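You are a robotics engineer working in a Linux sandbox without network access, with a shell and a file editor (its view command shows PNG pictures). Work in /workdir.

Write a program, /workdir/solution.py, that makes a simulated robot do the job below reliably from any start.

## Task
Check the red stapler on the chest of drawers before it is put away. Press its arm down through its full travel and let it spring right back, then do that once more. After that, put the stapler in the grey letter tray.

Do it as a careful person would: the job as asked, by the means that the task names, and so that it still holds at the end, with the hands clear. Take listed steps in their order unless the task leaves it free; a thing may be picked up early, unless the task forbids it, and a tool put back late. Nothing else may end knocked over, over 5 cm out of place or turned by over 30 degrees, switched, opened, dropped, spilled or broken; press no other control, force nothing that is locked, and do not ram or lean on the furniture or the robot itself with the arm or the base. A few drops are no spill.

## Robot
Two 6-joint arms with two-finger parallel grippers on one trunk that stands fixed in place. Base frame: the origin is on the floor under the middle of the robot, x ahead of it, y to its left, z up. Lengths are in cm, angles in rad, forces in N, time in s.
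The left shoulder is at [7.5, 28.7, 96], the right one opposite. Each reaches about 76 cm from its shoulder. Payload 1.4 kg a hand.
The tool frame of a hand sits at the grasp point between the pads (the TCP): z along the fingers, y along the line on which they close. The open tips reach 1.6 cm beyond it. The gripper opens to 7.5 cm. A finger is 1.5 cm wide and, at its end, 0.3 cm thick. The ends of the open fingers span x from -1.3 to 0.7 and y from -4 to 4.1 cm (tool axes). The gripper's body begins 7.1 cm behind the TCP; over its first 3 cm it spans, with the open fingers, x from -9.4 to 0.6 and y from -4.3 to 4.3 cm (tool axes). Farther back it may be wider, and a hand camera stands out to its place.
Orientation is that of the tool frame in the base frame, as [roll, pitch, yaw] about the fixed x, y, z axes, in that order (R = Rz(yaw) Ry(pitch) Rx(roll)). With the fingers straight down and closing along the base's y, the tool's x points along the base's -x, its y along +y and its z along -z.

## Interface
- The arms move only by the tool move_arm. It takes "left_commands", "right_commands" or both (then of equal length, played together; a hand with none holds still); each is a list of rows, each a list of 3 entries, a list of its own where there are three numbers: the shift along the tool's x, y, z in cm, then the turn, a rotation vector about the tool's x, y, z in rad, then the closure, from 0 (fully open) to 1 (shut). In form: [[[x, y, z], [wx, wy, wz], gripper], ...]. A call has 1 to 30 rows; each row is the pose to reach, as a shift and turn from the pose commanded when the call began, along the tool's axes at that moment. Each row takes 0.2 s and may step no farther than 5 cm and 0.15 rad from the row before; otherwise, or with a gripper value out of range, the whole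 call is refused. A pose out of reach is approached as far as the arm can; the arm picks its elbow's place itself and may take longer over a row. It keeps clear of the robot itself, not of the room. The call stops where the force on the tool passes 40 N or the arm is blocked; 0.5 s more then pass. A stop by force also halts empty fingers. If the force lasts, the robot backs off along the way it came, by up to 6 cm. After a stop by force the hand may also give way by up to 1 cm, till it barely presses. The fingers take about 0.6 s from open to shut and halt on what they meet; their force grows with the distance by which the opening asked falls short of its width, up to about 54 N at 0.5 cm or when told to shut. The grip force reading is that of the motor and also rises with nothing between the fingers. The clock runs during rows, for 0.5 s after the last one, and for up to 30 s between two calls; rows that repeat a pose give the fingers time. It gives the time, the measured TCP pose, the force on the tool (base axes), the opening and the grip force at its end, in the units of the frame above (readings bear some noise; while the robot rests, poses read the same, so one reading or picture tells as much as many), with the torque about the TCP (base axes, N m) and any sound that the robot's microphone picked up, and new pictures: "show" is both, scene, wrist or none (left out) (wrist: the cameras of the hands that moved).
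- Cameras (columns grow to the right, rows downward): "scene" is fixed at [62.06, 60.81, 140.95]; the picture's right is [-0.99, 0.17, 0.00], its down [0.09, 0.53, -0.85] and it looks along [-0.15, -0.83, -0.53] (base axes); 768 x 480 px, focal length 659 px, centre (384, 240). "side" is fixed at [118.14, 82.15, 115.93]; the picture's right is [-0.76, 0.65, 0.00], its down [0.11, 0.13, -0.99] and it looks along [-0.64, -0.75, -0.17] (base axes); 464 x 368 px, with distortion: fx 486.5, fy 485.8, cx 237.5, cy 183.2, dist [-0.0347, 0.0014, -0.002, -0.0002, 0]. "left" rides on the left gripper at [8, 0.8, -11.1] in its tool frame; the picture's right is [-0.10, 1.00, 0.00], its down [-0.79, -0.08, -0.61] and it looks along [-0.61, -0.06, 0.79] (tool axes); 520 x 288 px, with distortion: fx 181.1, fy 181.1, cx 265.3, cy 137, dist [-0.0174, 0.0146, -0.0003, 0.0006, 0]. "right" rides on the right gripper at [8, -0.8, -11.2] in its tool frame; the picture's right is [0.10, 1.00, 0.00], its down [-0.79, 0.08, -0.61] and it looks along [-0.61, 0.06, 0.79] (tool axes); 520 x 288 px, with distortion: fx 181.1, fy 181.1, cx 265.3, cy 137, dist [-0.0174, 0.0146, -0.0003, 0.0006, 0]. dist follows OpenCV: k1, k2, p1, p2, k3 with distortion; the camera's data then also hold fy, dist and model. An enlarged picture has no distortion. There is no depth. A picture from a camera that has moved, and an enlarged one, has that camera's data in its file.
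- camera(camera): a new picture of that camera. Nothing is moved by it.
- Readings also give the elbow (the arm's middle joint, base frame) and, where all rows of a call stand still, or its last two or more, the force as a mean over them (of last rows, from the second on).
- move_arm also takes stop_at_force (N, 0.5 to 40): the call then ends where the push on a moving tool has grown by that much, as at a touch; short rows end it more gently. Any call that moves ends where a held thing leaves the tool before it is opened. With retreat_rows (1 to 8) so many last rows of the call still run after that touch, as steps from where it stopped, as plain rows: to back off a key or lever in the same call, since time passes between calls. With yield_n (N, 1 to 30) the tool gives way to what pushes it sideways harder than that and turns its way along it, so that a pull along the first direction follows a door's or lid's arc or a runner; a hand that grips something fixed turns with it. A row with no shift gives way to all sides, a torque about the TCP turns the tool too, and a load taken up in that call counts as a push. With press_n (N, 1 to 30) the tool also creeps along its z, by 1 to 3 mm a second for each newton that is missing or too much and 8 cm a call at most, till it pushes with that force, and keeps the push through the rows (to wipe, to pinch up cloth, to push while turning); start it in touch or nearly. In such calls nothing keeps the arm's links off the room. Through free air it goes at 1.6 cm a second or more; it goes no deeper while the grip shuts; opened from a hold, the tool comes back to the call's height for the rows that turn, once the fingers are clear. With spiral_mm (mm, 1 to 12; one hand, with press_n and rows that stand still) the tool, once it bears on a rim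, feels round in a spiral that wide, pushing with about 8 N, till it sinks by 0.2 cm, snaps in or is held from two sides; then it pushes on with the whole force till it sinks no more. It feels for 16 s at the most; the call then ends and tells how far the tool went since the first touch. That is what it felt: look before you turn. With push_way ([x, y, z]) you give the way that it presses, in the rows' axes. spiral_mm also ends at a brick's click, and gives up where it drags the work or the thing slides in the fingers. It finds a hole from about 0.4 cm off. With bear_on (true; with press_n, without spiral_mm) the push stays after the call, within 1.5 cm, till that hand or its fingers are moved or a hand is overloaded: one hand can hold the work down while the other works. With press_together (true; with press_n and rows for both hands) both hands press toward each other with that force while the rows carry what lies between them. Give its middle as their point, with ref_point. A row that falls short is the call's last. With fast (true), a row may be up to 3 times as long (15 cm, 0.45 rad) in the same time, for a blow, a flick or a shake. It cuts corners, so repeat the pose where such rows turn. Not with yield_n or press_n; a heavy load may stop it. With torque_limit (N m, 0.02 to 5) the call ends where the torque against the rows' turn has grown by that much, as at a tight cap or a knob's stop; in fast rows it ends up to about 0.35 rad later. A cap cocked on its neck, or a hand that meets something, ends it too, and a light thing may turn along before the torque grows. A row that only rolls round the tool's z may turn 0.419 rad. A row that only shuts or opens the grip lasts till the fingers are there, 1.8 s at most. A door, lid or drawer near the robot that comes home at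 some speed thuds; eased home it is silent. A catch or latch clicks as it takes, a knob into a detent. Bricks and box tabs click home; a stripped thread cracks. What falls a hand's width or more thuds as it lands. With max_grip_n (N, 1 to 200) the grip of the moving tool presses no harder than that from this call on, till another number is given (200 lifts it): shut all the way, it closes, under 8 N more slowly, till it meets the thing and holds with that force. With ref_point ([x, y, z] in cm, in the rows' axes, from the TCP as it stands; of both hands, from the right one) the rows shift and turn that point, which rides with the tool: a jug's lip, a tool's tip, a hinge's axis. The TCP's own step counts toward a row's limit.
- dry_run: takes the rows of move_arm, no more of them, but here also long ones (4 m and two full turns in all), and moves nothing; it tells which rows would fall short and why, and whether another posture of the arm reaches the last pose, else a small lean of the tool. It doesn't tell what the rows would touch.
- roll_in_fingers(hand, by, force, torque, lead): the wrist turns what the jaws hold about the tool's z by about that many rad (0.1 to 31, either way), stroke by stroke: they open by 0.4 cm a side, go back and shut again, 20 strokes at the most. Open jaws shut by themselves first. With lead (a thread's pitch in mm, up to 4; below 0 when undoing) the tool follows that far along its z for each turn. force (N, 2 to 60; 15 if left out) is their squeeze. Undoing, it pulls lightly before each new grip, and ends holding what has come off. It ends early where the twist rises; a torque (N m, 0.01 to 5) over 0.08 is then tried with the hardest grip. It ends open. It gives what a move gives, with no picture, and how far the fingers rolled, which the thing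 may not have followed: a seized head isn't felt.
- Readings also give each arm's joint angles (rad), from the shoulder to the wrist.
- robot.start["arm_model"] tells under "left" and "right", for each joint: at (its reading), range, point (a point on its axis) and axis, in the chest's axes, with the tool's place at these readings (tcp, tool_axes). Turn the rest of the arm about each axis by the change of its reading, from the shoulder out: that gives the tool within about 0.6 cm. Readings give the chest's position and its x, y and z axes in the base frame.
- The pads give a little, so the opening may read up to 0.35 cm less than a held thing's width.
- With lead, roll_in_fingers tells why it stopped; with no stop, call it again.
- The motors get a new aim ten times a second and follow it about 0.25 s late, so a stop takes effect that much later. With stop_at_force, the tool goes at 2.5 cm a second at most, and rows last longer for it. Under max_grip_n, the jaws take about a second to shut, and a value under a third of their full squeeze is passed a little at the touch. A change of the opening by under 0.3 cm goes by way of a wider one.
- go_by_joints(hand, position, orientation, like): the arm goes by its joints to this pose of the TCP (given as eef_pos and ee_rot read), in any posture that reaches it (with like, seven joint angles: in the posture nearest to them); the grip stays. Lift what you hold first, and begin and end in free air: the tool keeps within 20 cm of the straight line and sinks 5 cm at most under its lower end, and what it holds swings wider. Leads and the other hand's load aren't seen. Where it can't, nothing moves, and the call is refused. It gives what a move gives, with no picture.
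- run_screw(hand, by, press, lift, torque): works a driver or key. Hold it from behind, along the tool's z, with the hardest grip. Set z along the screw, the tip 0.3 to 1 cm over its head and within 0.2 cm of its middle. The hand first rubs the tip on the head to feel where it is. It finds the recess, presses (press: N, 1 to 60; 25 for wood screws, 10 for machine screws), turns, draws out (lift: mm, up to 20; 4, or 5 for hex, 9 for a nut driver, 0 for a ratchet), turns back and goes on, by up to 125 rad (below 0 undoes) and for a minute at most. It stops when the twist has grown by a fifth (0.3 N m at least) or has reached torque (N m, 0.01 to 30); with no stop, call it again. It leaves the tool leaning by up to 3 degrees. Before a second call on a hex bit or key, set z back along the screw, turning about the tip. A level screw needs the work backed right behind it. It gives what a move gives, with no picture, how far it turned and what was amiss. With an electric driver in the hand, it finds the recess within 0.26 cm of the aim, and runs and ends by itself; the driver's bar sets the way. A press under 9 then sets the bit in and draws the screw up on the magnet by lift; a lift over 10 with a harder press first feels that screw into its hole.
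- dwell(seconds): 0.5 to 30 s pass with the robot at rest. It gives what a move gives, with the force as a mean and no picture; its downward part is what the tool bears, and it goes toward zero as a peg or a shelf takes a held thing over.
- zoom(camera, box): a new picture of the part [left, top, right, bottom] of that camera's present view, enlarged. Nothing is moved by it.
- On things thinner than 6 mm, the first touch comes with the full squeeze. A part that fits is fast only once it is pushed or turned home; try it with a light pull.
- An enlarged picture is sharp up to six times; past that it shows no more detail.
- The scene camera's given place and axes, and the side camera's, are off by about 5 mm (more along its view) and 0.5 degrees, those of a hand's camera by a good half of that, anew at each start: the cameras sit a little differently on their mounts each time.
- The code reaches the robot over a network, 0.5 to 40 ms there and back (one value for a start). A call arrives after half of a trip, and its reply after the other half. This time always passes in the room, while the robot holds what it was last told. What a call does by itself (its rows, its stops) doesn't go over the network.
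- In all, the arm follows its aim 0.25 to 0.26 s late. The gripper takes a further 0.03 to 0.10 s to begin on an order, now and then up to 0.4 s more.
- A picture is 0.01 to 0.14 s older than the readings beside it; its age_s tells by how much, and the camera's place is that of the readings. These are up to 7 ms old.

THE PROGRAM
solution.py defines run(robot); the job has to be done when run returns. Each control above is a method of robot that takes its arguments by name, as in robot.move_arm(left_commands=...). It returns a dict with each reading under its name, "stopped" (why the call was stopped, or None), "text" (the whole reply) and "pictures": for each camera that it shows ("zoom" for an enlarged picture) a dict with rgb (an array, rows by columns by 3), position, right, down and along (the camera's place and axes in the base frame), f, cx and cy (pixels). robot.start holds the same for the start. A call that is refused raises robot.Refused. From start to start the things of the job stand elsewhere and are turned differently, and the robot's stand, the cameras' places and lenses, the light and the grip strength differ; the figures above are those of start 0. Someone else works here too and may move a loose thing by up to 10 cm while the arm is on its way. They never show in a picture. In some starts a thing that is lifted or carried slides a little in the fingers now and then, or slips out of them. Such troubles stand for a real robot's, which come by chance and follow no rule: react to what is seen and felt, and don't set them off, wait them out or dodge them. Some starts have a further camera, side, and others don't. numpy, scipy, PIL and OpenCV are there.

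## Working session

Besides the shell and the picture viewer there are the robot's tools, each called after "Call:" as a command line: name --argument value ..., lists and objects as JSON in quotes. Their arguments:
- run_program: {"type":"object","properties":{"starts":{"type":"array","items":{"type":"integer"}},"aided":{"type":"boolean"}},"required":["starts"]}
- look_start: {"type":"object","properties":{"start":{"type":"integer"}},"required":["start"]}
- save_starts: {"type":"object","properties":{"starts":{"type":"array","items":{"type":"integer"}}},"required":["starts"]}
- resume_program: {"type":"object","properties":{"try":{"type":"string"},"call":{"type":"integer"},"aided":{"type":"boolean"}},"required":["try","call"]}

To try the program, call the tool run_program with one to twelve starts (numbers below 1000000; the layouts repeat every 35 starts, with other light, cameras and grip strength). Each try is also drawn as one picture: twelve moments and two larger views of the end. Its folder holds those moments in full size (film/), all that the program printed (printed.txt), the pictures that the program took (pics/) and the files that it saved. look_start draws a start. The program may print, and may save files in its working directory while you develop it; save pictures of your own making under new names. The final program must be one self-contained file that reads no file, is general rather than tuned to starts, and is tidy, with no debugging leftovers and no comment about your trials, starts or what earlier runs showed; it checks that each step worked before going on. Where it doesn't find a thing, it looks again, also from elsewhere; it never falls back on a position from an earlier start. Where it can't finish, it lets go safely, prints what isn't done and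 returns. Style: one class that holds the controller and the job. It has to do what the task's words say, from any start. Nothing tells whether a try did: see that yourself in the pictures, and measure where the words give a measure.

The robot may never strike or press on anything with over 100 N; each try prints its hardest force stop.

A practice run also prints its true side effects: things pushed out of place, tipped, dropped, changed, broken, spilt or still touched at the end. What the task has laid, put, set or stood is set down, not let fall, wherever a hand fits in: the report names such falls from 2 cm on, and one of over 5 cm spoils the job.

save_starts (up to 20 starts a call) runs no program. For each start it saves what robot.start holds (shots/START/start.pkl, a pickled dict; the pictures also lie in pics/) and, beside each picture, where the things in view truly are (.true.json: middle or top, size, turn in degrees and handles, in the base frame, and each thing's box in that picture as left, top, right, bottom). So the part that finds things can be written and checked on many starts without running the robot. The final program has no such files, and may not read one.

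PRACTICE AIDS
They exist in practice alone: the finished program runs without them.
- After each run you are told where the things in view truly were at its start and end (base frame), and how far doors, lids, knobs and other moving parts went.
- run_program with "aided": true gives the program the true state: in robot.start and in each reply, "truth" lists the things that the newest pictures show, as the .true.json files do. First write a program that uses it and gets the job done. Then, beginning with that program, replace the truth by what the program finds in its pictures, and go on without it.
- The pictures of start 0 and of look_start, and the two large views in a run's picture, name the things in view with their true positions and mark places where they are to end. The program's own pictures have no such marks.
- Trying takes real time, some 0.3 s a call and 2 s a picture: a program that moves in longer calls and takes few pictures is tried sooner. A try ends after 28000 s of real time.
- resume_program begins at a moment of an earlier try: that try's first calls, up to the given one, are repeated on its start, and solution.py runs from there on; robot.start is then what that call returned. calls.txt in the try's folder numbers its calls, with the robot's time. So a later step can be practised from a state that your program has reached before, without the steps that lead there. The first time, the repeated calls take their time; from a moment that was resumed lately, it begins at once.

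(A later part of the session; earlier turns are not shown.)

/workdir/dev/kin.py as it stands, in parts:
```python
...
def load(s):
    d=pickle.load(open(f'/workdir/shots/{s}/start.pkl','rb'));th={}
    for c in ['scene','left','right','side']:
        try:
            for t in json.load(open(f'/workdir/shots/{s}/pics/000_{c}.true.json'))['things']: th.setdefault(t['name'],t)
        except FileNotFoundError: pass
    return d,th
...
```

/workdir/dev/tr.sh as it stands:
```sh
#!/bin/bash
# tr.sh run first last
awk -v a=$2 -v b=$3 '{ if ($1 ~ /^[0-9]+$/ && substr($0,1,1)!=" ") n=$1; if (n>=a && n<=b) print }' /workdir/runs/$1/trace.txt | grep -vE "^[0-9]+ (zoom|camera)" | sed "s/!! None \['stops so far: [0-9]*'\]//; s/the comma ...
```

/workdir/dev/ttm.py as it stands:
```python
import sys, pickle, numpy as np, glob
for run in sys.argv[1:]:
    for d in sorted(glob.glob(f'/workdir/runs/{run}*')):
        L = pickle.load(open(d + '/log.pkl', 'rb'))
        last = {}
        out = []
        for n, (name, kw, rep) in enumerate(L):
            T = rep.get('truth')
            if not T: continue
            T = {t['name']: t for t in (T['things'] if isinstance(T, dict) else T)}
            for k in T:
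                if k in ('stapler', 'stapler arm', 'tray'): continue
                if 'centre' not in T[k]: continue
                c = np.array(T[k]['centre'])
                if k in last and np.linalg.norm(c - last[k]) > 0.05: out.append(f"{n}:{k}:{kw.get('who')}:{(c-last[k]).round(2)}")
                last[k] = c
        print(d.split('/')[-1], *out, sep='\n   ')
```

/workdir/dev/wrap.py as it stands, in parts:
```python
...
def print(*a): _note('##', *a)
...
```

Call:
run_program --starts '[140,141,142,143,144,145,146,147,148,149,150,151]' --aided true

```text
start 140: the program ran to its end; ended at 120 s after 113 calls; force stops 0; side effects: none; picture: runs/028_start140/film.png
truly, at the start (base frame, cm): stapler arm middle [65.8, 1.5, 84.1], turned to -0.0 degrees (shut 0.0, open 9.0); stapler middle [65.9, 1.4, 81.6], turned 150.0 degrees; tray top [45.5, -8.5, 80.4], turned -132.0 degrees; letter tray middle [45.5, -8.5, 83.2], turned -132.0 degrees; cream paper creaser middle [65.5, 11.3, 80.3], turned 138.0 degrees
truly, at the end (base frame, cm): stapler arm middle [49.0, -8.9, 84.5], turned to -0.0 degrees (shut 0.0, open 9.0); stapler middle [49.1, -9.0, 82.0], turned 137.0 degrees; tray top [45.5, -8.5, 80.4], turned -132.0 degrees; letter tray middle [45.5, -8.5, 83.2], turned -132.0 degrees; cream paper creaser middle [65.5, 11.3, 80.3], turned 138.0 degrees
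truly, parts that move: stapler arm turns from 0 (shut) to 9 (open) degrees: -0 at the start, -0 to 9 on the way, -0 at the end; top chest drawer slides from 0 (shut) to 343 (open) mm: 0 at the start, 0 to 0 on the way, 0 at the end; dial turns from 0 (shut) to 355 (open) degrees: 0 at the start, 0 to 0 on the way, 0 at the end; second chest drawer slides from 0 (shut) to 343 (open) mm: 0 at the start, 0 to 0 on the way, 0 at the end
## Done P P r0.90 h3.3/49

start 141: the program ran to its end; ended at 109 s after 106 calls; force stops 0; side effects: none; picture: runs/028_start141/film.png
truly, at the start (base frame, cm): stapler arm middle [63.0, 10.5, 84.1], turned to -0.0 degrees (shut 0.0, open 9.0); stapler middle [62.9, 10.6, 81.6], turned -47.0 degrees; tray top [46.4, -4.1, 80.4], turned 69.0 degrees; letter tray middle [46.4, -4.1, 83.2], turned 69.0 degrees
truly, at the end (base frame, cm): stapler arm middle [47.6, -3.8, 84.5], turned to -0.0 degrees (shut 0.0, open 9.0); stapler middle [47.5, -3.7, 82.0], turned -47.0 degrees; tray top [46.4, -4.1, 80.4], turned 69.0 degrees; letter tray middle [46.4, -4.1, 83.2], turned 69.0 degrees
truly, parts that move: stapler arm turns from 0 (shut) to 9 (open) degrees: -0 at the start, -0 to 9 on the way, -0 at the end; dial turns from 0 (shut) to 355 (open) degrees: 0 at the start, 0 to 0 on the way, 0 at the end; top chest drawer slides from 0 (shut) to 343 (open) mm: 0 at the start, 0 to 0 on the way, 0 at the end; second chest drawer slides from 0 (shut) to 343 (open) mm: 0 at the start, 0 to 0 on the way, 0 at the end
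## Done P P r0.83 h3.4/42

start 142: the program ran to its end; ended at 102 s after 112 calls; force stops 0; side effects: none; picture: runs/028_start142/film.png
truly, at the start (base frame, cm): stapler arm middle [55.8, 3.4, 84.1], turned to -0.0 degrees (shut 0.0, open 9.0); stapler middle [55.7, 3.5, 81.6], turned -41.0 degrees; tray top [46.7, -12.7, 80.4], turned -135.0 degrees; letter tray middle [46.7, -12.7, 83.2], turned -135.0 degrees; cream paper creaser middle [62.2, 15.1, 80.3], turned 138.0 degrees
truly, at the end (base frame, cm): stapler arm middle [43.3, -6.9, 84.5], turned to -0.0 degrees (shut 0.0, open 9.0); stapler middle [43.2, -6.8, 82.0], turned -42.0 degrees; tray top [46.9, -12.8, 80.4], turned -135.0 degrees; letter tray middle [46.9, -12.8, 83.2], turned -135.0 degrees; cream paper creaser middle [62.2, 15.1, 80.3], turned 138.0 degrees; index card middle [66.5, 26.9, 80.1], turned -133.0 degrees
truly, parts that move: stapler arm turns from 0 (shut) to 9 (open) degrees: -0 at the start, -0 to 9 on the way, -0 at the end; dial turns from 0 (shut) to 355 (open) degrees: 0 at the start, 0 to 0 on the way, 0 at the end; top chest drawer slides from 0 (shut) to 343 (open) mm: 0 at the start, 0 to 0 on the way, 0 at the end; second chest drawer slides from 0 (shut) to 343 (open) mm: 0 at the start, 0 to 0 on the way, 0 at the end
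## Done P P r0.97 h4.3/34

start 143: the program ran to its end; ended at 125 s after 115 calls; force stops 0; side effects: none; picture: runs/028_start143/film.png
truly, at the start (base frame, cm): stapler arm middle [67.8, 9.4, 84.1], turned to -0.0 degrees (shut 0.0, open 9.0); stapler middle [67.9, 9.3, 81.6], turned 133.0 degrees; tray top [50.3, -8.2, 80.4], turned -39.0 degrees; letter tray middle [50.3, -8.2, 83.2], turned -39.0 degrees
truly, at the end (base frame, cm): stapler arm middle [48.2, -12.1, 84.5], turned to -0.0 degrees (shut 0.0, open 9.0); stapler middle [48.2, -12.2, 82.0], turned 90.0 degrees; tray top [50.4, -8.2, 80.4], turned -39.0 degrees; letter tray middle [50.4, -8.2, 83.2], turned -39.0 degrees
truly, parts that move: stapler arm turns from 0 (shut) to 9 (open) degrees: -0 at the start, -0 to 9 on the way, -0 at the end; top chest drawer slides from 0 (shut) to 343 (open) mm: 0 at the start, 0 to 0 on the way, 0 at the end; dial turns from 0 (shut) to 355 (open) degrees: 0 at the start, 0 to 0 on the way, 0 at the end; second chest drawer slides from 0 (shut) to 343 (open) mm: 0 at the start, 0 to 0 on the way, 0 at the end
## Done P P r0.91 h3.1/49 ~

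start 144: the program ran to its end; ended at 137 s after 131 calls; force stops 0; side effects: none; picture: runs/028_start144/film.png
truly, at the start (base frame, cm): stapler arm middle [64.4, 0.0, 84.1], turned to -0.0 degrees (shut 0.0, open 9.0); stapler middle [64.5, -0.1, 81.6], turned 135.0 degrees; tray top [48.0, -9.1, 80.4], turned -138.0 degrees; letter tray middle [48.0, -9.1, 83.2], turned -138.0 degrees
truly, at the end (base frame, cm): stapler arm middle [51.1, -12.2, 84.5], turned to -0.0 degrees (shut 0.0, open 9.0); stapler middle [51.2, -12.3, 82.0], turned 137.0 degrees; tray top [48.0, -9.1, 80.4], turned -138.0 degrees; letter tray middle [48.0, -9.1, 83.2], turned -138.0 degrees
truly, parts that move: stapler arm turns from 0 (shut) to 9 (open) degrees: -0 at the start, -0 to 9 on the way, -0 at the end; dial turns from 0 (shut) to 355 (open) degrees: 0 at the start, 0 to 0 on the way, 0 at the end; top chest drawer slides from 0 (shut) to 343 (open) mm: 0 at the start, 0 to 0 on the way, 0 at the end; second chest drawer slides from 0 (shut) to 343 (open) mm: 0 at the start, 0 to 0 on the way, 0 at the end
## Done P P r0.83 h3.3/52 STOP@36 STOP@61

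start 145: the program ran to its end; ended at 111 s after 108 calls; force stops 0; side effects: none; picture: runs/028_start145/film.png
truly, at the start (base frame, cm): stapler arm middle [62.7, 5.2, 84.1], turned to -0.0 degrees (shut 0.0, open 9.0); stapler middle [62.8, 5.1, 81.6], turned 140.0 degrees; tray top [51.7, -12.1, 80.4], turned -130.0 degrees; letter tray middle [51.7, -12.1, 83.2], turned -130.0 degrees
truly, at the end (base frame, cm): stapler arm middle [53.9, -12.8, 84.5], turned to -0.0 degrees (shut 0.0, open 9.0); stapler middle [54.0, -12.9, 82.0], turned 141.0 degrees; tray top [51.8, -12.2, 80.4], turned -130.0 degrees; letter tray middle [51.8, -12.2, 83.2], turned -130.0 degrees; cream paper creaser middle [65.8, 11.6, 80.3], turned 138.0 degrees
truly, parts that move: stapler arm turns from 0 (shut) to 9 (open) degrees: -0 at the start, -0 to 9 on the way, -0 at the end; top chest drawer slides from 0 (shut) to 343 (open) mm: 0 at the start, 0 to 0 on the way, 0 at the end; dial turns from 0 (shut) to 355 (open) degrees: 0 at the start, 0 to 0 on the way, 0 at the end; second chest drawer slides from 0 (shut) to 343 (open) mm: 0 at the start, 0 to 0 on the way, 0 at the end
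## Done P P r0.91 h3.4/49

start 146: the program ran to its end; ended at 144 s after 135 calls; force stops 0; side effects: none; picture: runs/028_start146/film.png
truly, at the start (base frame, cm): stapler arm middle [65.0, 4.7, 84.1], turned to -0.0 degrees (shut 0.0, open 9.0); stapler middle [64.8, 4.7, 81.6], turned -28.0 degrees; tray top [54.6, -13.2, 80.4], turned -141.0 degrees; letter tray middle [54.6, -13.2, 83.2], turned -141.0 degrees
truly, at the end (base frame, cm): stapler arm middle [60.1, -14.9, 84.5], turned to -0.0 degrees (shut 0.0, open 9.0); stapler middle [59.9, -14.9, 82.0], turned -16.0 degrees; tray top [54.8, -13.3, 80.4], turned -141.0 degrees; letter tray middle [54.8, -13.3, 83.2], turned -141.0 degrees
truly, parts that move: stapler arm turns from 0 (shut) to 9 (open) degrees: -0 at the start, -0 to 9 on the way, -0 at the end; top chest drawer slides from 0 (shut) to 343 (open) mm: 0 at the start, 0 to 0 on the way, 0 at the end; dial turns from 0 (shut) to 355 (open) degrees: 0 at the start, 0 to 0 on the way, 0 at the end; second chest drawer slides from 0 (shut) to 343 (open) mm: 0 at the start, 0 to 0 on the way, 0 at the end
## Done look_closely@26 P P r0.86 h4.9/55

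start 147: the program ran to its end; ended at 137 s after 128 calls; force stops 0; side effects: none; picture: runs/028_start147/film.png
truly, at the start (base frame, cm): stapler arm middle [63.3, 14.1, 84.1], turned to -0.0 degrees (shut 0.0, open 9.0); stapler middle [63.4, 14.0, 81.6], turned 135.0 degrees; tray top [51.9, -8.3, 80.4], turned -97.0 degrees; letter tray middle [51.9, -8.3, 83.2], turned -97.0 degrees
truly, at the end (base frame, cm): stapler arm middle [51.6, -8.8, 84.5], turned to -0.0 degrees (shut 0.0, open 9.0); stapler middle [51.7, -8.9, 82.0], turned 140.0 degrees; tray top [51.9, -8.3, 80.4], turned -97.0 degrees; letter tray middle [51.9, -8.3, 83.2], turned -97.0 degrees; cream paper creaser middle [69.7, 22.6, 80.3], turned 138.0 degrees
truly, parts that move: stapler arm turns from 0 (shut) to 9 (open) degrees: -0 at the start, -0 to 9 on the way, -0 at the end; dial turns from 0 (shut) to 355 (open) degrees: 0 at the start, 0 to 0 on the way, 0 at the end; top chest drawer slides from 0 (shut) to 343 (open) mm: 0 at the start, 0 to 0 on the way, 0 at the end; second chest drawer slides from 0 (shut) to 343 (open) mm: 0 at the start, 0 to 0 on the way, 0 at the end
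## Done P P look_closely@54 r0.93 h3.4/39

start 148: the program ran to its end; ended at 137 s after 132 calls; force stops 0; side effects: none; picture: runs/028_start148/film.png
truly, at the start (base frame, cm): stapler arm middle [66.3, 7.9, 84.1], turned to -0.0 degrees (shut 0.0, open 9.0); stapler middle [66.3, 8.0, 81.6], turned -69.0 degrees; tray top [56.9, -14.5, 80.4], turned -135.0 degrees; letter tray middle [56.9, -14.5, 83.2], turned -135.0 degrees
truly, at the end (base frame, cm): stapler arm middle [46.2, -17.4, 84.5], turned to -0.0 degrees (shut 0.0, open 9.0); stapler middle [46.1, -17.3, 82.0], turned -45.0 degrees; tray top [56.0, -15.0, 80.4], turned -133.0 degrees; letter tray middle [56.0, -15.0, 83.2], turned -133.0 degrees
truly, parts that move: stapler arm turns from 0 (shut) to 9 (open) degrees: -0 at the start, -0 to 9 on the way, -0 at the end; top chest drawer slides from 0 (shut) to 343 (open) mm: 0 at the start, 0 to 0 on the way, 0 at the end; dial turns from 0 (shut) to 355 (open) degrees: 0 at the start, 0 to 0 on the way, 0 at the end; second chest drawer slides from 0 (shut) to 343 (open) mm: 0 at the start, 0 to 0 on the way, 0 at the end
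## Done stapler_stayed@10 look_closely@14 stapler_stayed@25 P P r0.87 h3.2/48

start 149: the program ran to its end; ended at 110 s after 108 calls; force stops 0; side effects: none; picture: runs/028_start149/film.png
truly, at the start (base frame, cm): stapler arm middle [61.4, 16.8, 84.1], turned to -0.0 degrees (shut 0.0, open 9.0); stapler middle [61.6, 16.8, 81.6], turned -179.0 degrees; tray top [57.6, -8.8, 80.4], turned -135.0 degrees; letter tray middle [57.6, -8.8, 83.2], turned -135.0 degrees
truly, at the end (base frame, cm): stapler arm middle [53.1, -4.3, 84.5], turned to -0.0 degrees (shut 0.0, open 9.0); stapler middle [53.2, -4.4, 82.0], turned 136.0 degrees; tray top [57.6, -8.8, 80.4], turned -135.0 degrees; letter tray middle [57.6, -8.8, 83.2], turned -135.0 degrees
truly, parts that move: stapler arm turns from 0 (shut) to 9 (open) degrees: -0 at the start, -0 to 9 on the way, -0 at the end; top chest drawer slides from 0 (shut) to 343 (open) mm: 0 at the start, 0 to 0 on the way, 0 at the end; dial turns from 0 (shut) to 355 (open) degrees: 0 at the start, 0 to 0 on the way, 0 at the end; second chest drawer slides from 0 (shut) to 343 (open) mm: 0 at the start, 0 to 0 on the way, 0 at the end
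## Done P P r0.91 h3.4/31

start 150: the program ran to its end; ended at 106 s after 105 calls; force stops 0; side effects: none; picture: runs/028_start150/film.png
truly, at the start (base frame, cm): stapler arm middle [72.7, 12.5, 84.1], turned to -0.0 degrees (shut 0.0, open 9.0); stapler middle [72.6, 12.5, 81.6], turned -25.0 degrees; tray top [57.3, -4.8, 80.4], turned 50.0 degrees; letter tray middle [57.3, -4.8, 83.2], turned 50.0 degrees
truly, at the end (base frame, cm): stapler arm middle [61.0, -6.1, 84.5], turned to -0.0 degrees (shut 0.0, open 9.0); stapler middle [60.9, -6.1, 82.0], turned -10.0 degrees; tray top [57.3, -4.8, 80.4], turned 50.0 degrees; letter tray middle [57.3, -4.8, 83.2], turned 50.0 degrees
truly, parts that move: stapler arm turns from 0 (shut) to 9 (open) degrees: -0 at the start, -0 to 9 on the way, -0 at the end; top chest drawer slides from 0 (shut) to 343 (open) mm: 0 at the start, 0 to 0 on the way, 0 at the end; dial turns from 0 (shut) to 355 (open) degrees: 0 at the start, 0 to 0 on the way, 0 at the end; second chest drawer slides from 0 (shut) to 343 (open) mm: 0 at the start, 0 to 0 on the way, 0 at the end
## Done P P r0.83 h3.6/51

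start 151: the program ran to its end; ended at 123 s after 109 calls; force stops 0; side effects: none; picture: runs/028_start151/film.png
truly, at the start (base frame, cm): stapler arm middle [66.3, 0.2, 84.1], turned to -0.0 degrees (shut 0.0, open 9.0); stapler middle [66.4, 0.2, 81.6], turned 174.0 degrees; tray top [51.8, -14.6, 80.4], turned -135.0 degrees; letter tray middle [51.8, -14.6, 83.2], turned -135.0 degrees
truly, at the end (base frame, cm): stapler arm middle [53.9, -14.1, 84.5], turned to -0.0 degrees (shut 0.0, open 9.0); stapler middle [54.0, -14.2, 82.0], turned 137.0 degrees; tray top [51.8, -14.7, 80.4], turned -135.0 degrees; letter tray middle [51.8, -14.7, 83.2], turned -135.0 degrees
truly, parts that move: stapler arm turns from 0 (shut) to 9 (open) degrees: -0 at the start, -0 to 9 on the way, -0 at the end; top chest drawer slides from 0 (shut) to 343 (open) mm: 0 at the start, 0 to 0 on the way, 0 at the end; dial turns from 0 (shut) to 355 (open) degrees: 0 at the start, 0 to 0 on the way, 0 at the end; second chest drawer slides from 0 (shut) to 343 (open) mm: 0 at the start, 0 to 0 on the way, 0 at the end
## Done stapler_stayed@10 P P r0.97 h4.5/56
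```

```bash
cd /workdir/dev && ./tr.sh 028_start144 14 70 330; python3 ttm.py 028_start148
```

```text
   hand [63.47  1.31 82.71] d[ 0.01  1.75 -1.49] [-0.5  2.3  3. ] c4 e1.00 f0.94 v0.86
   > look_closely True [ 0.09  0.99 -1.03] [1.2 1.9 3. ]
   > choose [4.6  6.11 1.05 0.44] 
15 20.1 travel<approach [51.09  5.25 98.23] e [ 0.21  0.01 -0.77] E0.0 Fz 0.3 w 7.5 T[64.5, -0.1, 81.6] y135.0 t0 z80.0 a-0.0
16 24.2 travel<approach [62.27 -1.27 99.7 ] e [-0.26 -0.09  0.7 ] E0.0 Fz 1.3 w 7.5 T[64.5, -0.1, 81.6] y135.0 t0 z80.0 a-0.0
17 26.8 travel<approach [65.73 -2.76 91.81] e [-0.29  0.04  0.41] E0.0 Fz 0.4 w 7.5 T[64.5, -0.1, 81.6] y135.0 t0 z80.0 a-0.0
   hand [64.05 -0.01 84.7 ] d[0.59 0.43 0.5 ] [ 0.7 -0.8 -0.1] c4 e0.99 f0.96 v0.20
   > look_closely True [ 0.62  1.48 -1.05] [0.5 2.3 2.7]
23 30.7 line_up<hover [65.98 -3.04 89.36] e [-0.04 -0.24  0.9 ] E0.0 Fz 2.0 w 0.0 T[64.5, -0.1, 81.6] y135.0 t0 z80.0 a-0.0
   hand [64.19 -0.54 84.48] d[ 0.73 -0.11  0.28] [-0.   0.   0.7] c11 e0.83 f0.95 v0.68
   > look_closely True [ 1.37  1.42 -0.78] [0.4 2.3 3.4]
28 34.1 line_up<hover [65.84 -3.05 89.04] e [-0.18 -0.25  0.58] E0.0 Fz 0.0 w 0.0 T[64.5, -0.1, 81.6] y135.0 t0 z80.0 a-0.0
29 35.2 line_up<hover [66.13 -2.83 89.1 ] e [-0.07 -0.28  0.64] E0.0 Fz 0.1 w 0.0 T[64.5, -0.1, 81.6] y135.0 t0 z80.0 a-0.0
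   hand [63.13 -0.05 84.09] d[-0.33  0.38 -0.11] [-0.1  0.3 -0.5] c6 e0.95 f0.97 v0.51
   > look_closely True [ 1.05  1.77 -0.91] [0.5 2.7 2.9]
35 40.2 stroke [66.43 -2.84 85.19] e [ 0.05 -0.01  0.03] E4.8 Fz 4.2 w 0.0 T[64.5, -0.1, 81.6] y135.0 t0 z80.0 a6.7
36 41.9 stroke [67.36 -3.33 86.  ] e [ 0.98 -0.49  0.83] E5.5 Fz 0.2 w 0.0 T[64.5, -0.1, 81.6] y135.0 t0 z80.0 a1.3 !! stopped in row 3 (left hand): the arm was blocked (hand on something outside); 
37 43.4 stroke [65.38 -2.2  88.11] e [-0.69  0.33 -2.25] E0.0 Fz -0.1 w 0.0 T[64.5, -0.1, 81.6] y135.0 t0 z80.0 a-0.0 
38 44.2 regain_command<stroke [65.97 -2.53 89.15] e   Fz -0.6 w 0.0 T[64.5, -0.1, 81.6] y135.0 t0 z80.0 a-0.0 
   > stroke True 
   hand [63.85 -0.83 84.47] d[ 0.39 -0.4   0.27] [-0.3 -0.2  0.4] c10 e0.84 f0.96 v0.82
   > look_closely True [ 1.44  1.42 -0.62] [0.3 2.7 3.3]
43 47.9 line_up<hover [65.99 -2.64 89.27] e [-0.03  0.16  0.82] E0.0 Fz -0.3 w 0.0 T[64.5, -0.1, 81.6] y135.0 t0 z80.0 a-0.0 
   hand [63.25 -0.58 84.13] d[-0.21 -0.15 -0.07] [-0.2  0.2 -0.5] c6 e0.92 f0.97 v0.68
   > look_closely True [ 1.25  1.25 -0.71] [0.2 3.  2.8]
48 51.2 line_up<hover [66.16 -2.6  89.33] e [0.14 0.2  0.88] E0.0 Fz 0.7 w 0.0 T[64.5, -0.1, 81.6] y135.0 t0 z80.0 a-0.0 
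   hand [63.25 -0.39 84.07] d[-0.21  0.04 -0.13] [-0.2  0.2 -0.3] c5 e0.92 f0.97 v0.61
   > look_closely True [ 1.06  1.28 -0.86] [0.2 3.4 2.5]
53 54.6 line_up<hover [66.29 -2.63 89.39] e [0.27 0.17 0.93] E0.0 Fz 2.1 w 0.0 T[64.5, -0.1, 81.6] y135.0 t0 z80.0 a-0.0 
54 55.7 line_up<hover [66.07 -2.81 89.25] e [0.31 0.15 0.79] E0.0 Fz -0.5 w 0.0 T[64.5, -0.1, 81.6] y135.0 t0 z80.0 a-0.0 
   hand [63.29 -0.32 84.15] d[-0.17  0.12 -0.06] [-0.1  0.1 -0.4] c9 e0.83 f0.97 v0.58
   > look_closely True [ 0.89  1.39 -0.92] [0.1 3.5 2.1]
59 60.7 stroke [66.37 -3.02 85.06] e [ 0.32  0.2  -0.11] E4.8 Fz 4.3 w 0.0 T[64.5, -0.1, 81.6] y135.0 t0 z80.0 a7.9 
60 61.9 stroke [66.38 -3.15 84.73] e [ 0.33  0.08 -0.44] E5.5 Fz 4.5 w 0.0 T[64.5, -0.1, 81.6] y135.0 t0 z80.0 a9.0 !! None ['heard: thud', 'stops so far: 1']
61 63.5 stroke [67.28 -3.46 86.1 ] e [ 1.23 -0.24  0.93] E6.2 Fz 1.2 w 0.0 T[64.4, -0.1, 81.6] y135.0 t0 z80.0 a1.2 !! stopped in row 3 (left hand): the arm was blocked (hand on something outside); 
62 65.1 stroke [65.06 -2.46 87.95] e [-0.68  0.46 -2.41] E0.0 Fz -1.9 w 0.0 T[64.4, -0.1, 81.6] y135.0 t0 z80.0 a-0.0 
63 65.8 regain_command<stroke [65.63 -2.74 88.97] e   Fz -1.2 w 0.0 T[64.4, -0.1, 81.6] y135.0 t0 z80.0 a-0.0 
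   > stroke True 
   hand [63.89 -0.73 84.33] d[ 0.43 -0.29  0.13] [-0.2 -0.   0.3] c7 e0.86 f0.96 v0.73
   > look_closely True [ 1.32  1.13 -0.76] [0.1 3.6 2.5]
   > choose [-1.5   0.    0.89  3.54  0.8   0.17] 
68 71.6 travel<approach [61.32 -0.68 98.06] e [ 0.25  0.   -0.94] E0.0 Fz 0.6 w 0.0 T[64.4, -0.1, 81.6] y135.0 t0 z80.0 a-0.0 
69 75.0 travel<approach [57.17  3.3  98.1 ] e [-0.09 -0.1  -0.9 ] E0.0 Fz -2.5 w 0.0 T[64.4, -0.1, 81.6] y135.0 t0 z80.0 a-0.0 
70 77.7 travel<approach [62.91  1.13 92.44] e [ 0.19 -0.15  1.63] E0.0 Fz 3.8 w 0.0 T[64.4, -0.1, 81.6] y135.0 t0 z80.0 a-0.0 
028_start148
   119:letter tray:['rest_on', 'carry']:[-0.1 -0.1  0. ]
   121:letter tray:['set_opening', 'let_go']:[-0.8 -0.4  0. ]
```

View /workdir/runs/028_start144/film.png

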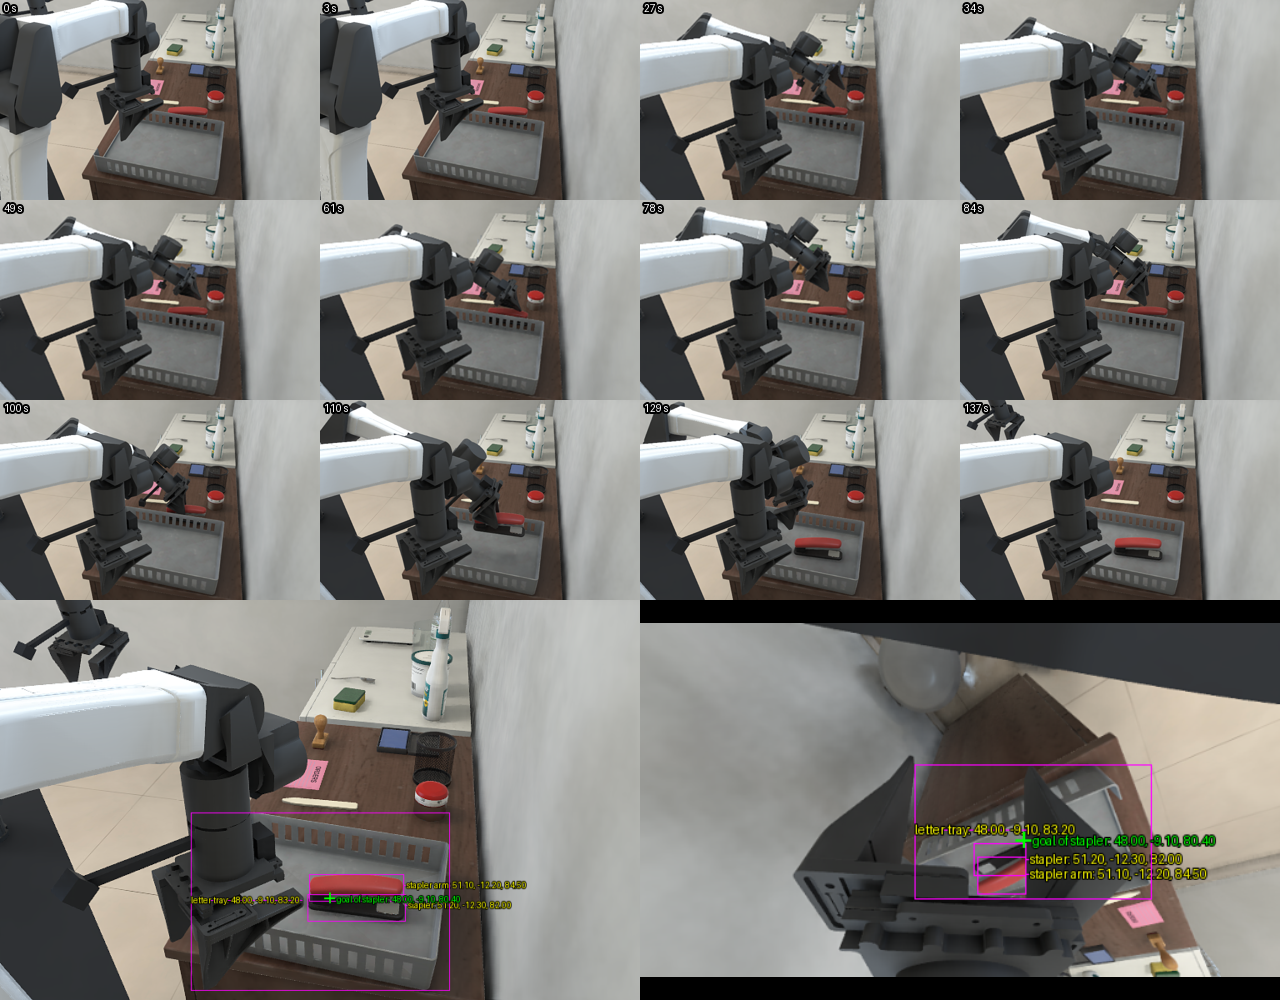

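```bash
cd /workdir/dev && python3 -c "
import pickle
L=pickle.load(open('/workdir/runs/028_start144/log.pkl','rb'))
print([l for l in L[36][2]['text'].split('\n') if not l.startswith(('left_','right_','chest'))])
L=pickle.load(open('/workdir/runs/028_start148/log.pkl','rb'))
for n in (8,14,25,30,110,119): print(n, L[n][1]['tray'], L[n][1]['stapler']['place'], L[n][1]['bias'])
"; ./tr.sh 028_start148 0 34 200;  ./tr.sh 028_start148 95 132 200
```

```text
['time: 41.9', "left joints allow a turn about the tool's z of: [1.222, -2.793]", 'heard: thud', 'stops so far: 1', 'stopped in row 3 (left hand): the arm was blocked (hand on something outside); the commanded pose is now the measured one']
8 [ 53.75       -17.25         3.99699082] [65.81387584  8.78859163 80.00000255] [0. 0. 0.]
14 [ 53.75       -17.25         3.99699082] [65.81387584  8.78859163 80.00000255] [0. 0. 0.]
25 [ 53.75       -17.25         3.99699082] [65.81545138  8.78166806 80.00011377] [0. 0. 0.]
30 [ 53.75       -17.25         3.99699082] [65.81545138  8.78166806 80.00011377] [ 0.03362878 -1.49204966  0.99829838]
110 [ 53.75       -17.25         3.99699082] [65.81545138  8.78166806 80.00011377] [ 0.16100675 -1.57596047  1.03748398]
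119 [ 53.75       -17.25         3.99699082] [65.81545138  8.78166806 80.00011377] [ 0.19217661 -1.62431917  1.03749589]
   far [65.97  8.7  80.01] [ -0.   0. 111.] b26 c14 e0.88 f0.98 v0.95
   far [65.81  8.79 80.  ] [  0.   0. 111.] b25 c5 e0.92 f0.98 v0.89
   far [64.42  5.52 80.  ] [  0.   0. 115.] b37 c19 e0.57 f0.92 v0.92
   far [64.52  5.74 80.01] [  0.   0. 112.] b41 c23 e0.62 f0.99 v0.79
   tray 0.5 [ 54.75 -11.     7.08]
   tray 0.64 [ 53.75 -17.25   4.  ]
7 6.4 park_right_hand<take_bearings [ 25.35  46.98 101.84] e   Fz 0.2 w 7.5 T[66.3, 8.0, 81.6] y-69.0 t0 z80.0 a-0.0
8 12.5 travel<take_bearings [53.15 13.37 99.34] e [-0.22  0.17  0.34] E0.0 Fz 0.7 w 7.5 T[66.3, 8.0, 81.6] y-69.0 t0 z80.0 a-0.0
9 15.0 travel<take_bearings [56.76 12.12 94.83] e [-0.1   0.16  0.33] E0.0 Fz -2.3 w 7.5 T[66.3, 8.0, 81.6] y-69.0 t0 z80.0 a-0.0
   > stapler_stayed False 
   hand [66.19  7.31 85.55] d[ 0.38 -1.49  1.35] [-2.4 -0.  -1.6] c10 e0.89 f0.94 v0.89
   > look_closely False [0. 0. 0.] [0. 0. 0.]
15 18.9 travel<survey [53.71 13.18 98.47] e [ 0.34 -0.02 -0.53] E0.0 Fz 2.7 w 7.5 T[66.3, 8.0, 81.6] y-69.0 t0 z80.0 a-0.0
16 24.5 travel<survey [ 27.56  48.95 101.83] e [-0.03 -0.01 -0.01] E0.0 Fz -4.0 w 7.5 T[66.3, 8.0, 81.6] y-69.0 t0 z80.0 a-0.0
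   far [65.95  8.69 80.01] [ -0.   0. 111.] b26 c13 e0.89 f0.97 v0.96
   far [65.82  8.78 80.  ] [  0.   0. 111.] b24 c4 e0.92 f0.98 v0.89
   far [64.52  5.74 80.  ] [  0.   0. 115.] b37 c19 e0.53 f0.95 v0.90
   far [64.52  5.78 80.01] [  0.   0. 112.] b42 c23 e0.63 f0.99 v0.80
23 32.7 travel<take_bearings [53.31 13.33 99.47] e [-0.06  0.14  0.47] E0.0 Fz 2.0 w 7.5 T[66.3, 8.0, 81.6] y-69.0 t0 z80.0 a-0.0
24 35.2 travel<take_bearings [56.86 11.95 95.04] e [-0.   -0.01  0.54] E0.0 Fz -1.0 w 7.5 T[66.3, 8.0, 81.6] y-69.0 t0 z80.0 a-0.0
   > stapler_stayed False 
   hand [66.2   7.27 85.5 ] d[ 0.38 -1.52  1.3 ] [-2.5 -0.1 -1.4] c12 e0.83 f0.95 v0.90
   > look_closely True [ 0.03 -1.49  1.  ] [ 1.  -2.3 -1.4]
   > choose [4.6  3.32 0.84 0.  ] 
30 39.4 travel<approach [53.03 14.78 98.5 ] e [ 0.4   0.01 -0.5 ] E0.0 Fz 3.0 w 7.5 T[66.3, 8.0, 81.6] y-69.0 t0 z80.0 a-0.0
31 43.1 travel<approach [58.69 14.54 99.38] e [-0.08 -0.06  0.38] E0.0 Fz -3.5 w 7.5 T[66.3, 8.0, 81.6] y-69.0 t0 z80.0 a-0.0
32 45.9 travel<approach [63.54 13.82 90.58] e [-0.13 -0.03  0.4 ] E0.0 Fz -0.9 w 7.5 T[66.3, 8.0, 81.6] y-69.0 t0 z80.0 a-0.0
   hand [66.81  9.16 84.43] d[-0.04  0.17 -0.25] [-0.5 -2.3  0.8] c5 e0.94 f0.92 v0.62
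   > still_held True [0.84 3.23 2.77]
100 100.8 lift_clear<carry [62.18 12.06 93.84] e [ 0.1   0.15 -0.73] E-2.3 Fz -0.2 w 3.57 T[64.1, 8.7, 91.9] y-62.0 t2 z90.1 a-0.0
   hand [64.53  9.71 93.62] d[-0.03  0.25 -0.33] [ 0.4 -2.7  1.2] c6 e0.91 f0.90 v0.62
   > still_held True [0.84 3.23 2.77]
105 107.9 move_over<carry [ 44.23 -13.79  94.58] e [-0.1   0.57  0.01] E-2.3 Fz -4.5 w 3.57 T[47.0, -16.4, 92.2] y-48.0 t3 z90.4 a-0.0
   hand [ 47.69 -15.29  94.55] d[ 0.03  0.07 -0.13] [ 0.7 -1.7  1.4] c7 e0.91 f0.89 v0.61
   > still_held True [0.84 3.23 2.77]
112 113.0 carry [ 44.31 -14.1   86.42] e [-0.02  0.26  0.79] E-2.3 Fz -0.3 w 3.57 T[46.6, -16.9, 84.2] y-47.0 t0 z82.5 a-0.0
   hand [ 47.2  -15.77  86.36] d[-0.    0.15 -0.28] [ 0.8 -1.9  1.1] c6 e0.91 f0.90 v0.61
   > still_held True [0.84 3.23 2.77]
119 117.7 rest_on<carry [ 44.36 -14.06  84.43] e [0.06 0.26 0.8 ] E0.0 Fz 2.2 w 3.55 T[46.8, -16.8, 82.3] y-47.0 t1 z80.7 a-0.0
120 118.8 rest_on<carry [ 44.4  -13.93  84.22] e [0.11 0.37 0.58] E0.9 Fz 2.1 w 3.55 T[46.8, -16.7, 82.1] y-46.0 t1 z80.5 a-0.0
   > rest_on True 
121 120.8 set_opening<let_go [ 44.6  -13.76  84.31] e [0.32 0.54 0.67] E0.9 Fz 0.5 w 6.26 T[46.1, -17.3, 82.0] y-45.0 t0 z80.4 a-0.0
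122 123.9 let_go [ 44.28 -14.11  91.98] e [-0.    0.19 -1.02] E0.0 Fz -1.1 w 6.26 T[46.1, -17.3, 82.0] y-45.0 t0 z80.4 a-0.0
123 126.0 travel<seen_in_tray [41.65 -9.86 93.76] e [-0.14 -0.2  -0.74] E0.0 Fz -1.8 w 6.26 T[46.1, -17.3, 82.0] y-45.0 t0 z80.4 a-0.0
   hand [ 46.22 -16.17  85.06] d[-1.09 -0.38  0.46] [-0.3 -0.5 -4.3] c6 e0.97 f0.94 v0.81
   > look_closely True [-0.32 -1.7   1.24] [-1.3 -1.9 -6.3]
   > lies_in_tray True [ 3.11 -5.81]
## Done: the stapler was pressed twice and lies in the letter tray.
130 129.9 travel<withdraw [39.8  -6.84 98.36] e [ 0.17 -0.22 -0.64] E0.0 Fz 0.8 w 6.26 T[46.1, -17.3, 82.0] y-45.0 t0 z80.4 a-0.0
131 133.6 travel<withdraw [ 33.74  21.01 100.44] e [ 0.12 -0.12 -0.01] E0.0 Fz 2.8 w 6.26 T[46.1, -17.3, 82.0] y-45.0 t0 z80.4 a-0.0
132 137.3 travel<withdraw [ 27.47  48.88 101.93] e [-0.12 -0.08  0.09] E0.0 Fz -0.4 w 6.26 T[46.1, -17.3, 82.0] y-45.0 t0 z80.4 a-0.0
```

View /workdir/runs/028_start148/film.png

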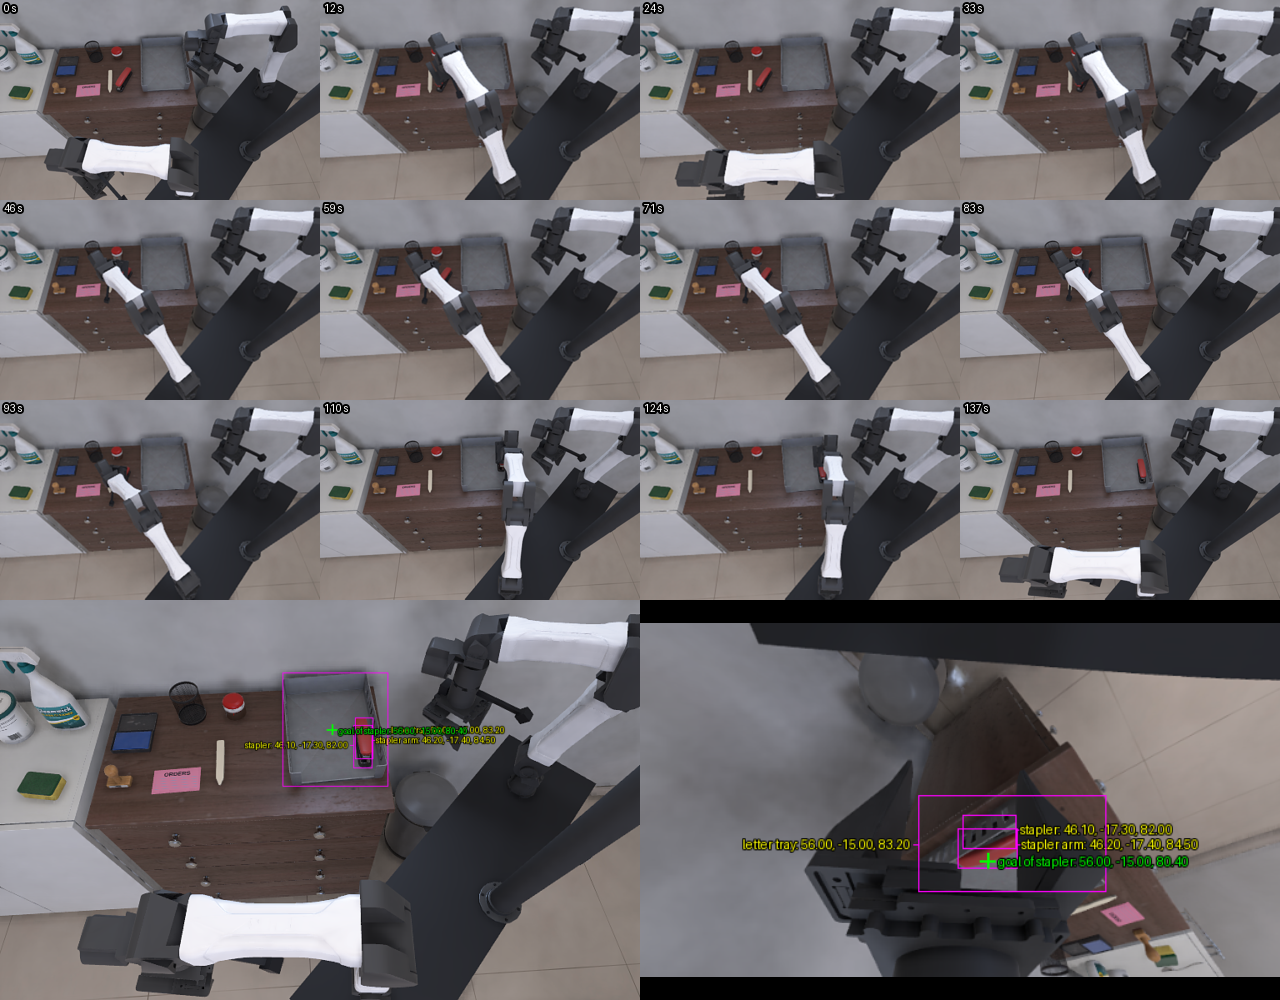

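```bash
cd /workdir/dev && cat ttray2.py; sed -n 40,80p kin.py; ls /workdir/runs/028_start148/pics | head
```

```text
from kin import *
from sol import *
from multiprocessing import Pool
np.set_printoptions(precision=1,suppress=True,linewidth=200)
def one(s):
    d,th=load(s);t=th['letter tray'];T=np.r_[t['centre'][:2],np.radians(t['yaw'])];out=[]
    for c in ('scene','side'):
        if c not in d['pictures']:continue
        v=make_view(d['pictures'][c]);m,spot=find_tray(v);st=find_stapler(v)
        off=st['place'][:2]-th['stapler']['centre'][:2] if st else np.zeros(2)
        out.append((s,c,round(m,2),seen_from(T,spot[:2]),seen_from(T,spot[:2]-off),round(np.degrees((spot[2]-T[2]+np.pi/2)%(2*np.pi)-np.pi/2)),st is not None))
    return out
if __name__=='__main__':
    import sys,os
    S=sorted(int(x) for x in os.listdir('/workdir/shots') if int(x)>=int(sys.argv[1]))
    R=[o for r in Pool(2).map(one,S) for o in r]
    for c in('scene','side'):
        E=np.array([o[4] for o in R if o[1]==c and o[6]]);print(c,len(E),'mean',E.mean(0),'rms',np.sqrt((E**2).mean(0)),'flips',sum(abs(o[5])>90 for o in R if o[1]==c),'min match',min(o[2] for o in R if o[1]==c))
    for o in R:
        if np.abs(o[4]).max()>1.3 or abs((o[5]+90)%180-90)>3 or (not o[6] and o[1]=='scene'):print(*o)
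        try:
            for t in json.load(open(f'/workdir/shots/{s}/pics/000_{c}.true.json'))['things']: th.setdefault(t['name'],t)
        except FileNotFoundError: pass
    return d,th
if __name__=='__main__':
  np.set_printoptions(precision=2,suppress=True,linewidth=200)
  for s in range(35):
    d,th=load(s);out=[]
    for hand in('left','right'):
        A=Arm(d,hand)
        yaw=np.radians(th['stapler']['yaw']);c=np.array(th['stapler']['centre'])
        h=yaw if np.cos(yaw)*(c[0]-6)+np.sin(yaw)*(c[1]-A.pt[0][1])>0 else yaw+np.pi
        def mint(p,h):
            for t in range(0,91,3):
                q,ok=A.ik(p,toolR(h,np.radians(t)))
                if ok and q[2]<2.75: return t
        tc=np.array(th['letter tray']['centre']);hp=np.array(th['stapler arm']['handles'][0])
        rad=lambda p:np.arctan2(p[1]-A.pt[0][1],p[0]-6)
        out.append((hand,'grasp',mint(np.r_[c[:2],82.5],h),'press',mint(hp,h),mint(hp,rad(hp)),'tray',mint(tc,rad(tc))))
    print(s,round(np.degrees((yaw+np.pi/2)%np.pi-np.pi/2)),out)
def things(rep):
    T=rep.get('truth') or [];T=T['things'] if isinstance(T,dict) else T
    return {t['name']:t for t in T}
def log(r): return pickle.load(open(f'/workdir/runs/{r}/log.pkl','rb'))
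000_left.json
000_left.png
000_right.json
000_right.png
000_scene.json
000_scene.png
000_side.json
000_side.png
001_scene.json
001_scene.png
```

Call:
save_starts --starts '[148,300,301,302,303,304,305,306,307,308,309,310,311,312,313,314,315,316,317,318]'

```text
shots/148: start.pkl, pics/000_scene.true.json, pics/000_right.true.json, pics/000_left.true.json, pics/000_side.true.json
shots/300: start.pkl, pics/000_scene.true.json, pics/000_right.true.json, pics/000_left.true.json, pics/000_side.true.json
shots/301: start.pkl, pics/000_scene.true.json, pics/000_right.true.json, pics/000_left.true.json, pics/000_side.true.json
shots/302: start.pkl, pics/000_scene.true.json, pics/000_right.true.json, pics/000_left.true.json, pics/000_side.true.json
shots/303: start.pkl, pics/000_scene.true.json, pics/000_right.true.json, pics/000_left.true.json, pics/000_side.true.json
shots/304: start.pkl, pics/000_scene.true.json, pics/000_right.true.json, pics/000_left.true.json, pics/000_side.true.json
shots/305: start.pkl, pics/000_scene.true.json, pics/000_right.true.json, pics/000_left.true.json, pics/000_side.true.json
shots/306: start.pkl, pics/000_scene.true.json, pics/000_right.true.json, pics/000_left.true.json, pics/000_side.true.json
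shots/307: start.pkl, pics/000_scene.true.json, pics/000_right.true.json, pics/000_left.true.json, pics/000_side.true.json
shots/308: start.pkl, pics/000_scene.true.json, pics/000_right.true.json, pics/000_left.true.json, pics/000_side.true.json
shots/309: start.pkl, pics/000_scene.true.json, pics/000_right.true.json, pics/000_left.true.json, pics/000_side.true.json
shots/310: start.pkl, pics/000_scene.true.json, pics/000_right.true.json, pics/000_left.true.json, pics/000_side.true.json
shots/311: start.pkl, pics/000_scene.true.json, pics/000_right.true.json, pics/000_left.true.json, pics/000_side.true.json
shots/312: start.pkl, pics/000_scene.true.json, pics/000_right.true.json, pics/000_left.true.json, pics/000_side.true.json
shots/313: start.pkl, pics/000_scene.true.json, pics/000_right.true.json, pics/000_left.true.json, pics/000_side.true.json
shots/314: start.pkl, pics/000_scene.true.json, pics/000_right.true.json, pics/000_left.true.json, pics/000_side.true.json
shots/315: start.pkl, pics/000_scene.true.json, pics/000_right.true.json, pics/000_left.true.json, pics/000_side.true.json
shots/316: start.pkl, pics/000_scene.true.json, pics/000_right.true.json, pics/000_left.true.json, pics/000_side.true.json
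shots/317: start.pkl, pics/000_scene.true.json, pics/000_right.true.json, pics/000_left.true.json, pics/000_side.true.json
shots/318: start.pkl, pics/000_scene.true.json, pics/000_right.true.json, pics/000_left.true.json, pics/000_side.true.json
```

Call:
save_starts --starts '[319,320,321,322,323,324,325,326,327,328,329,330,331,332,333,334,335,336,337,338]'

```text
shots/319: start.pkl, pics/000_scene.true.json, pics/000_right.true.json, pics/000_left.true.json, pics/000_side.true.json
shots/320: start.pkl, pics/000_scene.true.json, pics/000_right.true.json, pics/000_left.true.json, pics/000_side.true.json
shots/321: start.pkl, pics/000_scene.true.json, pics/000_right.true.json, pics/000_left.true.json, pics/000_side.true.json
shots/322: start.pkl, pics/000_scene.true.json, pics/000_right.true.json, pics/000_left.true.json, pics/000_side.true.json
shots/323: start.pkl, pics/000_scene.true.json, pics/000_right.true.json, pics/000_left.true.json, pics/000_side.true.json
shots/324: start.pkl, pics/000_scene.true.json, pics/000_right.true.json, pics/000_left.true.json, pics/000_side.true.json
shots/325: start.pkl, pics/000_scene.true.json, pics/000_right.true.json, pics/000_left.true.json, pics/000_side.true.json
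shots/326: start.pkl, pics/000_scene.true.json, pics/000_right.true.json, pics/000_left.true.json, pics/000_side.true.json
shots/327: start.pkl, pics/000_scene.true.json, pics/000_right.true.json, pics/000_left.true.json, pics/000_side.true.json
shots/328: start.pkl, pics/000_scene.true.json, pics/000_right.true.json, pics/000_left.true.json, pics/000_side.true.json
shots/329: start.pkl, pics/000_scene.true.json, pics/000_right.true.json, pics/000_left.true.json, pics/000_side.true.json
shots/330: start.pkl, pics/000_scene.true.json, pics/000_right.true.json, pics/000_left.true.json, pics/000_side.true.json
shots/331: start.pkl, pics/000_scene.true.json, pics/000_right.true.json, pics/000_left.true.json, pics/000_side.true.json
shots/332: start.pkl, pics/000_scene.true.json, pics/000_right.true.json, pics/000_left.true.json, pics/000_side.true.json
shots/333: start.pkl, pics/000_scene.true.json, pics/000_right.true.json, pics/000_left.true.json, pics/000_side.true.json
shots/334: start.pkl, pics/000_scene.true.json, pics/000_right.true.json, pics/000_left.true.json, pics/000_side.true.json
shots/335: start.pkl, pics/000_scene.true.json, pics/000_right.true.json, pics/000_left.true.json, pics/000_side.true.json
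shots/336: start.pkl, pics/000_scene.true.json, pics/000_right.true.json, pics/000_left.true.json, pics/000_side.true.json
shots/337: start.pkl, pics/000_scene.true.json, pics/000_right.true.json, pics/000_left.true.json, pics/000_side.true.json
shots/338: start.pkl, pics/000_scene.true.json, pics/000_right.true.json, pics/000_left.true.json, pics/000_side.true.json
```

Call:
save_starts --starts '[339,340,341,342,343,344,345,346,347,348,349,350,351,352,353,354,355,356,357,358]'

```text
shots/339: start.pkl, pics/000_scene.true.json, pics/000_right.true.json, pics/000_left.true.json, pics/000_side.true.json
shots/340: start.pkl, pics/000_scene.true.json, pics/000_right.true.json, pics/000_left.true.json, pics/000_side.true.json
shots/341: start.pkl, pics/000_scene.true.json, pics/000_right.true.json, pics/000_left.true.json, pics/000_side.true.json
shots/342: start.pkl, pics/000_scene.true.json, pics/000_right.true.json, pics/000_left.true.json, pics/000_side.true.json
shots/343: start.pkl, pics/000_scene.true.json, pics/000_right.true.json, pics/000_left.true.json, pics/000_side.true.json
shots/344: start.pkl, pics/000_scene.true.json, pics/000_right.true.json, pics/000_left.true.json, pics/000_side.true.json
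shots/345: start.pkl, pics/000_scene.true.json, pics/000_right.true.json, pics/000_left.true.json, pics/000_side.true.json
shots/346: start.pkl, pics/000_scene.true.json, pics/000_right.true.json, pics/000_left.true.json, pics/000_side.true.json
shots/347: start.pkl, pics/000_scene.true.json, pics/000_right.true.json, pics/000_left.true.json, pics/000_side.true.json
shots/348: start.pkl, pics/000_scene.true.json, pics/000_right.true.json, pics/000_left.true.json, pics/000_side.true.json
shots/349: start.pkl, pics/000_scene.true.json, pics/000_right.true.json, pics/000_left.true.json, pics/000_side.true.json
shots/350: start.pkl, pics/000_scene.true.json, pics/000_right.true.json, pics/000_left.true.json, pics/000_side.true.json
shots/351: start.pkl, pics/000_scene.true.json, pics/000_right.true.json, pics/000_left.true.json, pics/000_side.true.json
shots/352: start.pkl, pics/000_scene.true.json, pics/000_right.true.json, pics/000_left.true.json, pics/000_side.true.json
shots/353: start.pkl, pics/000_scene.true.json, pics/000_right.true.json, pics/000_left.true.json, pics/000_side.true.json
shots/354: start.pkl, pics/000_scene.true.json, pics/000_right.true.json, pics/000_left.true.json, pics/000_side.true.json
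shots/355: start.pkl, pics/000_scene.true.json, pics/000_right.true.json, pics/000_left.true.json, pics/000_side.true.json
shots/356: start.pkl, pics/000_scene.true.json, pics/000_right.true.json, pics/000_left.true.json, pics/000_side.true.json
shots/357: start.pkl, pics/000_scene.true.json, pics/000_right.true.json, pics/000_left.true.json, pics/000_side.true.json
shots/358: start.pkl, pics/000_scene.true.json, pics/000_right.true.json, pics/000_left.true.json, pics/000_side.true.json
```

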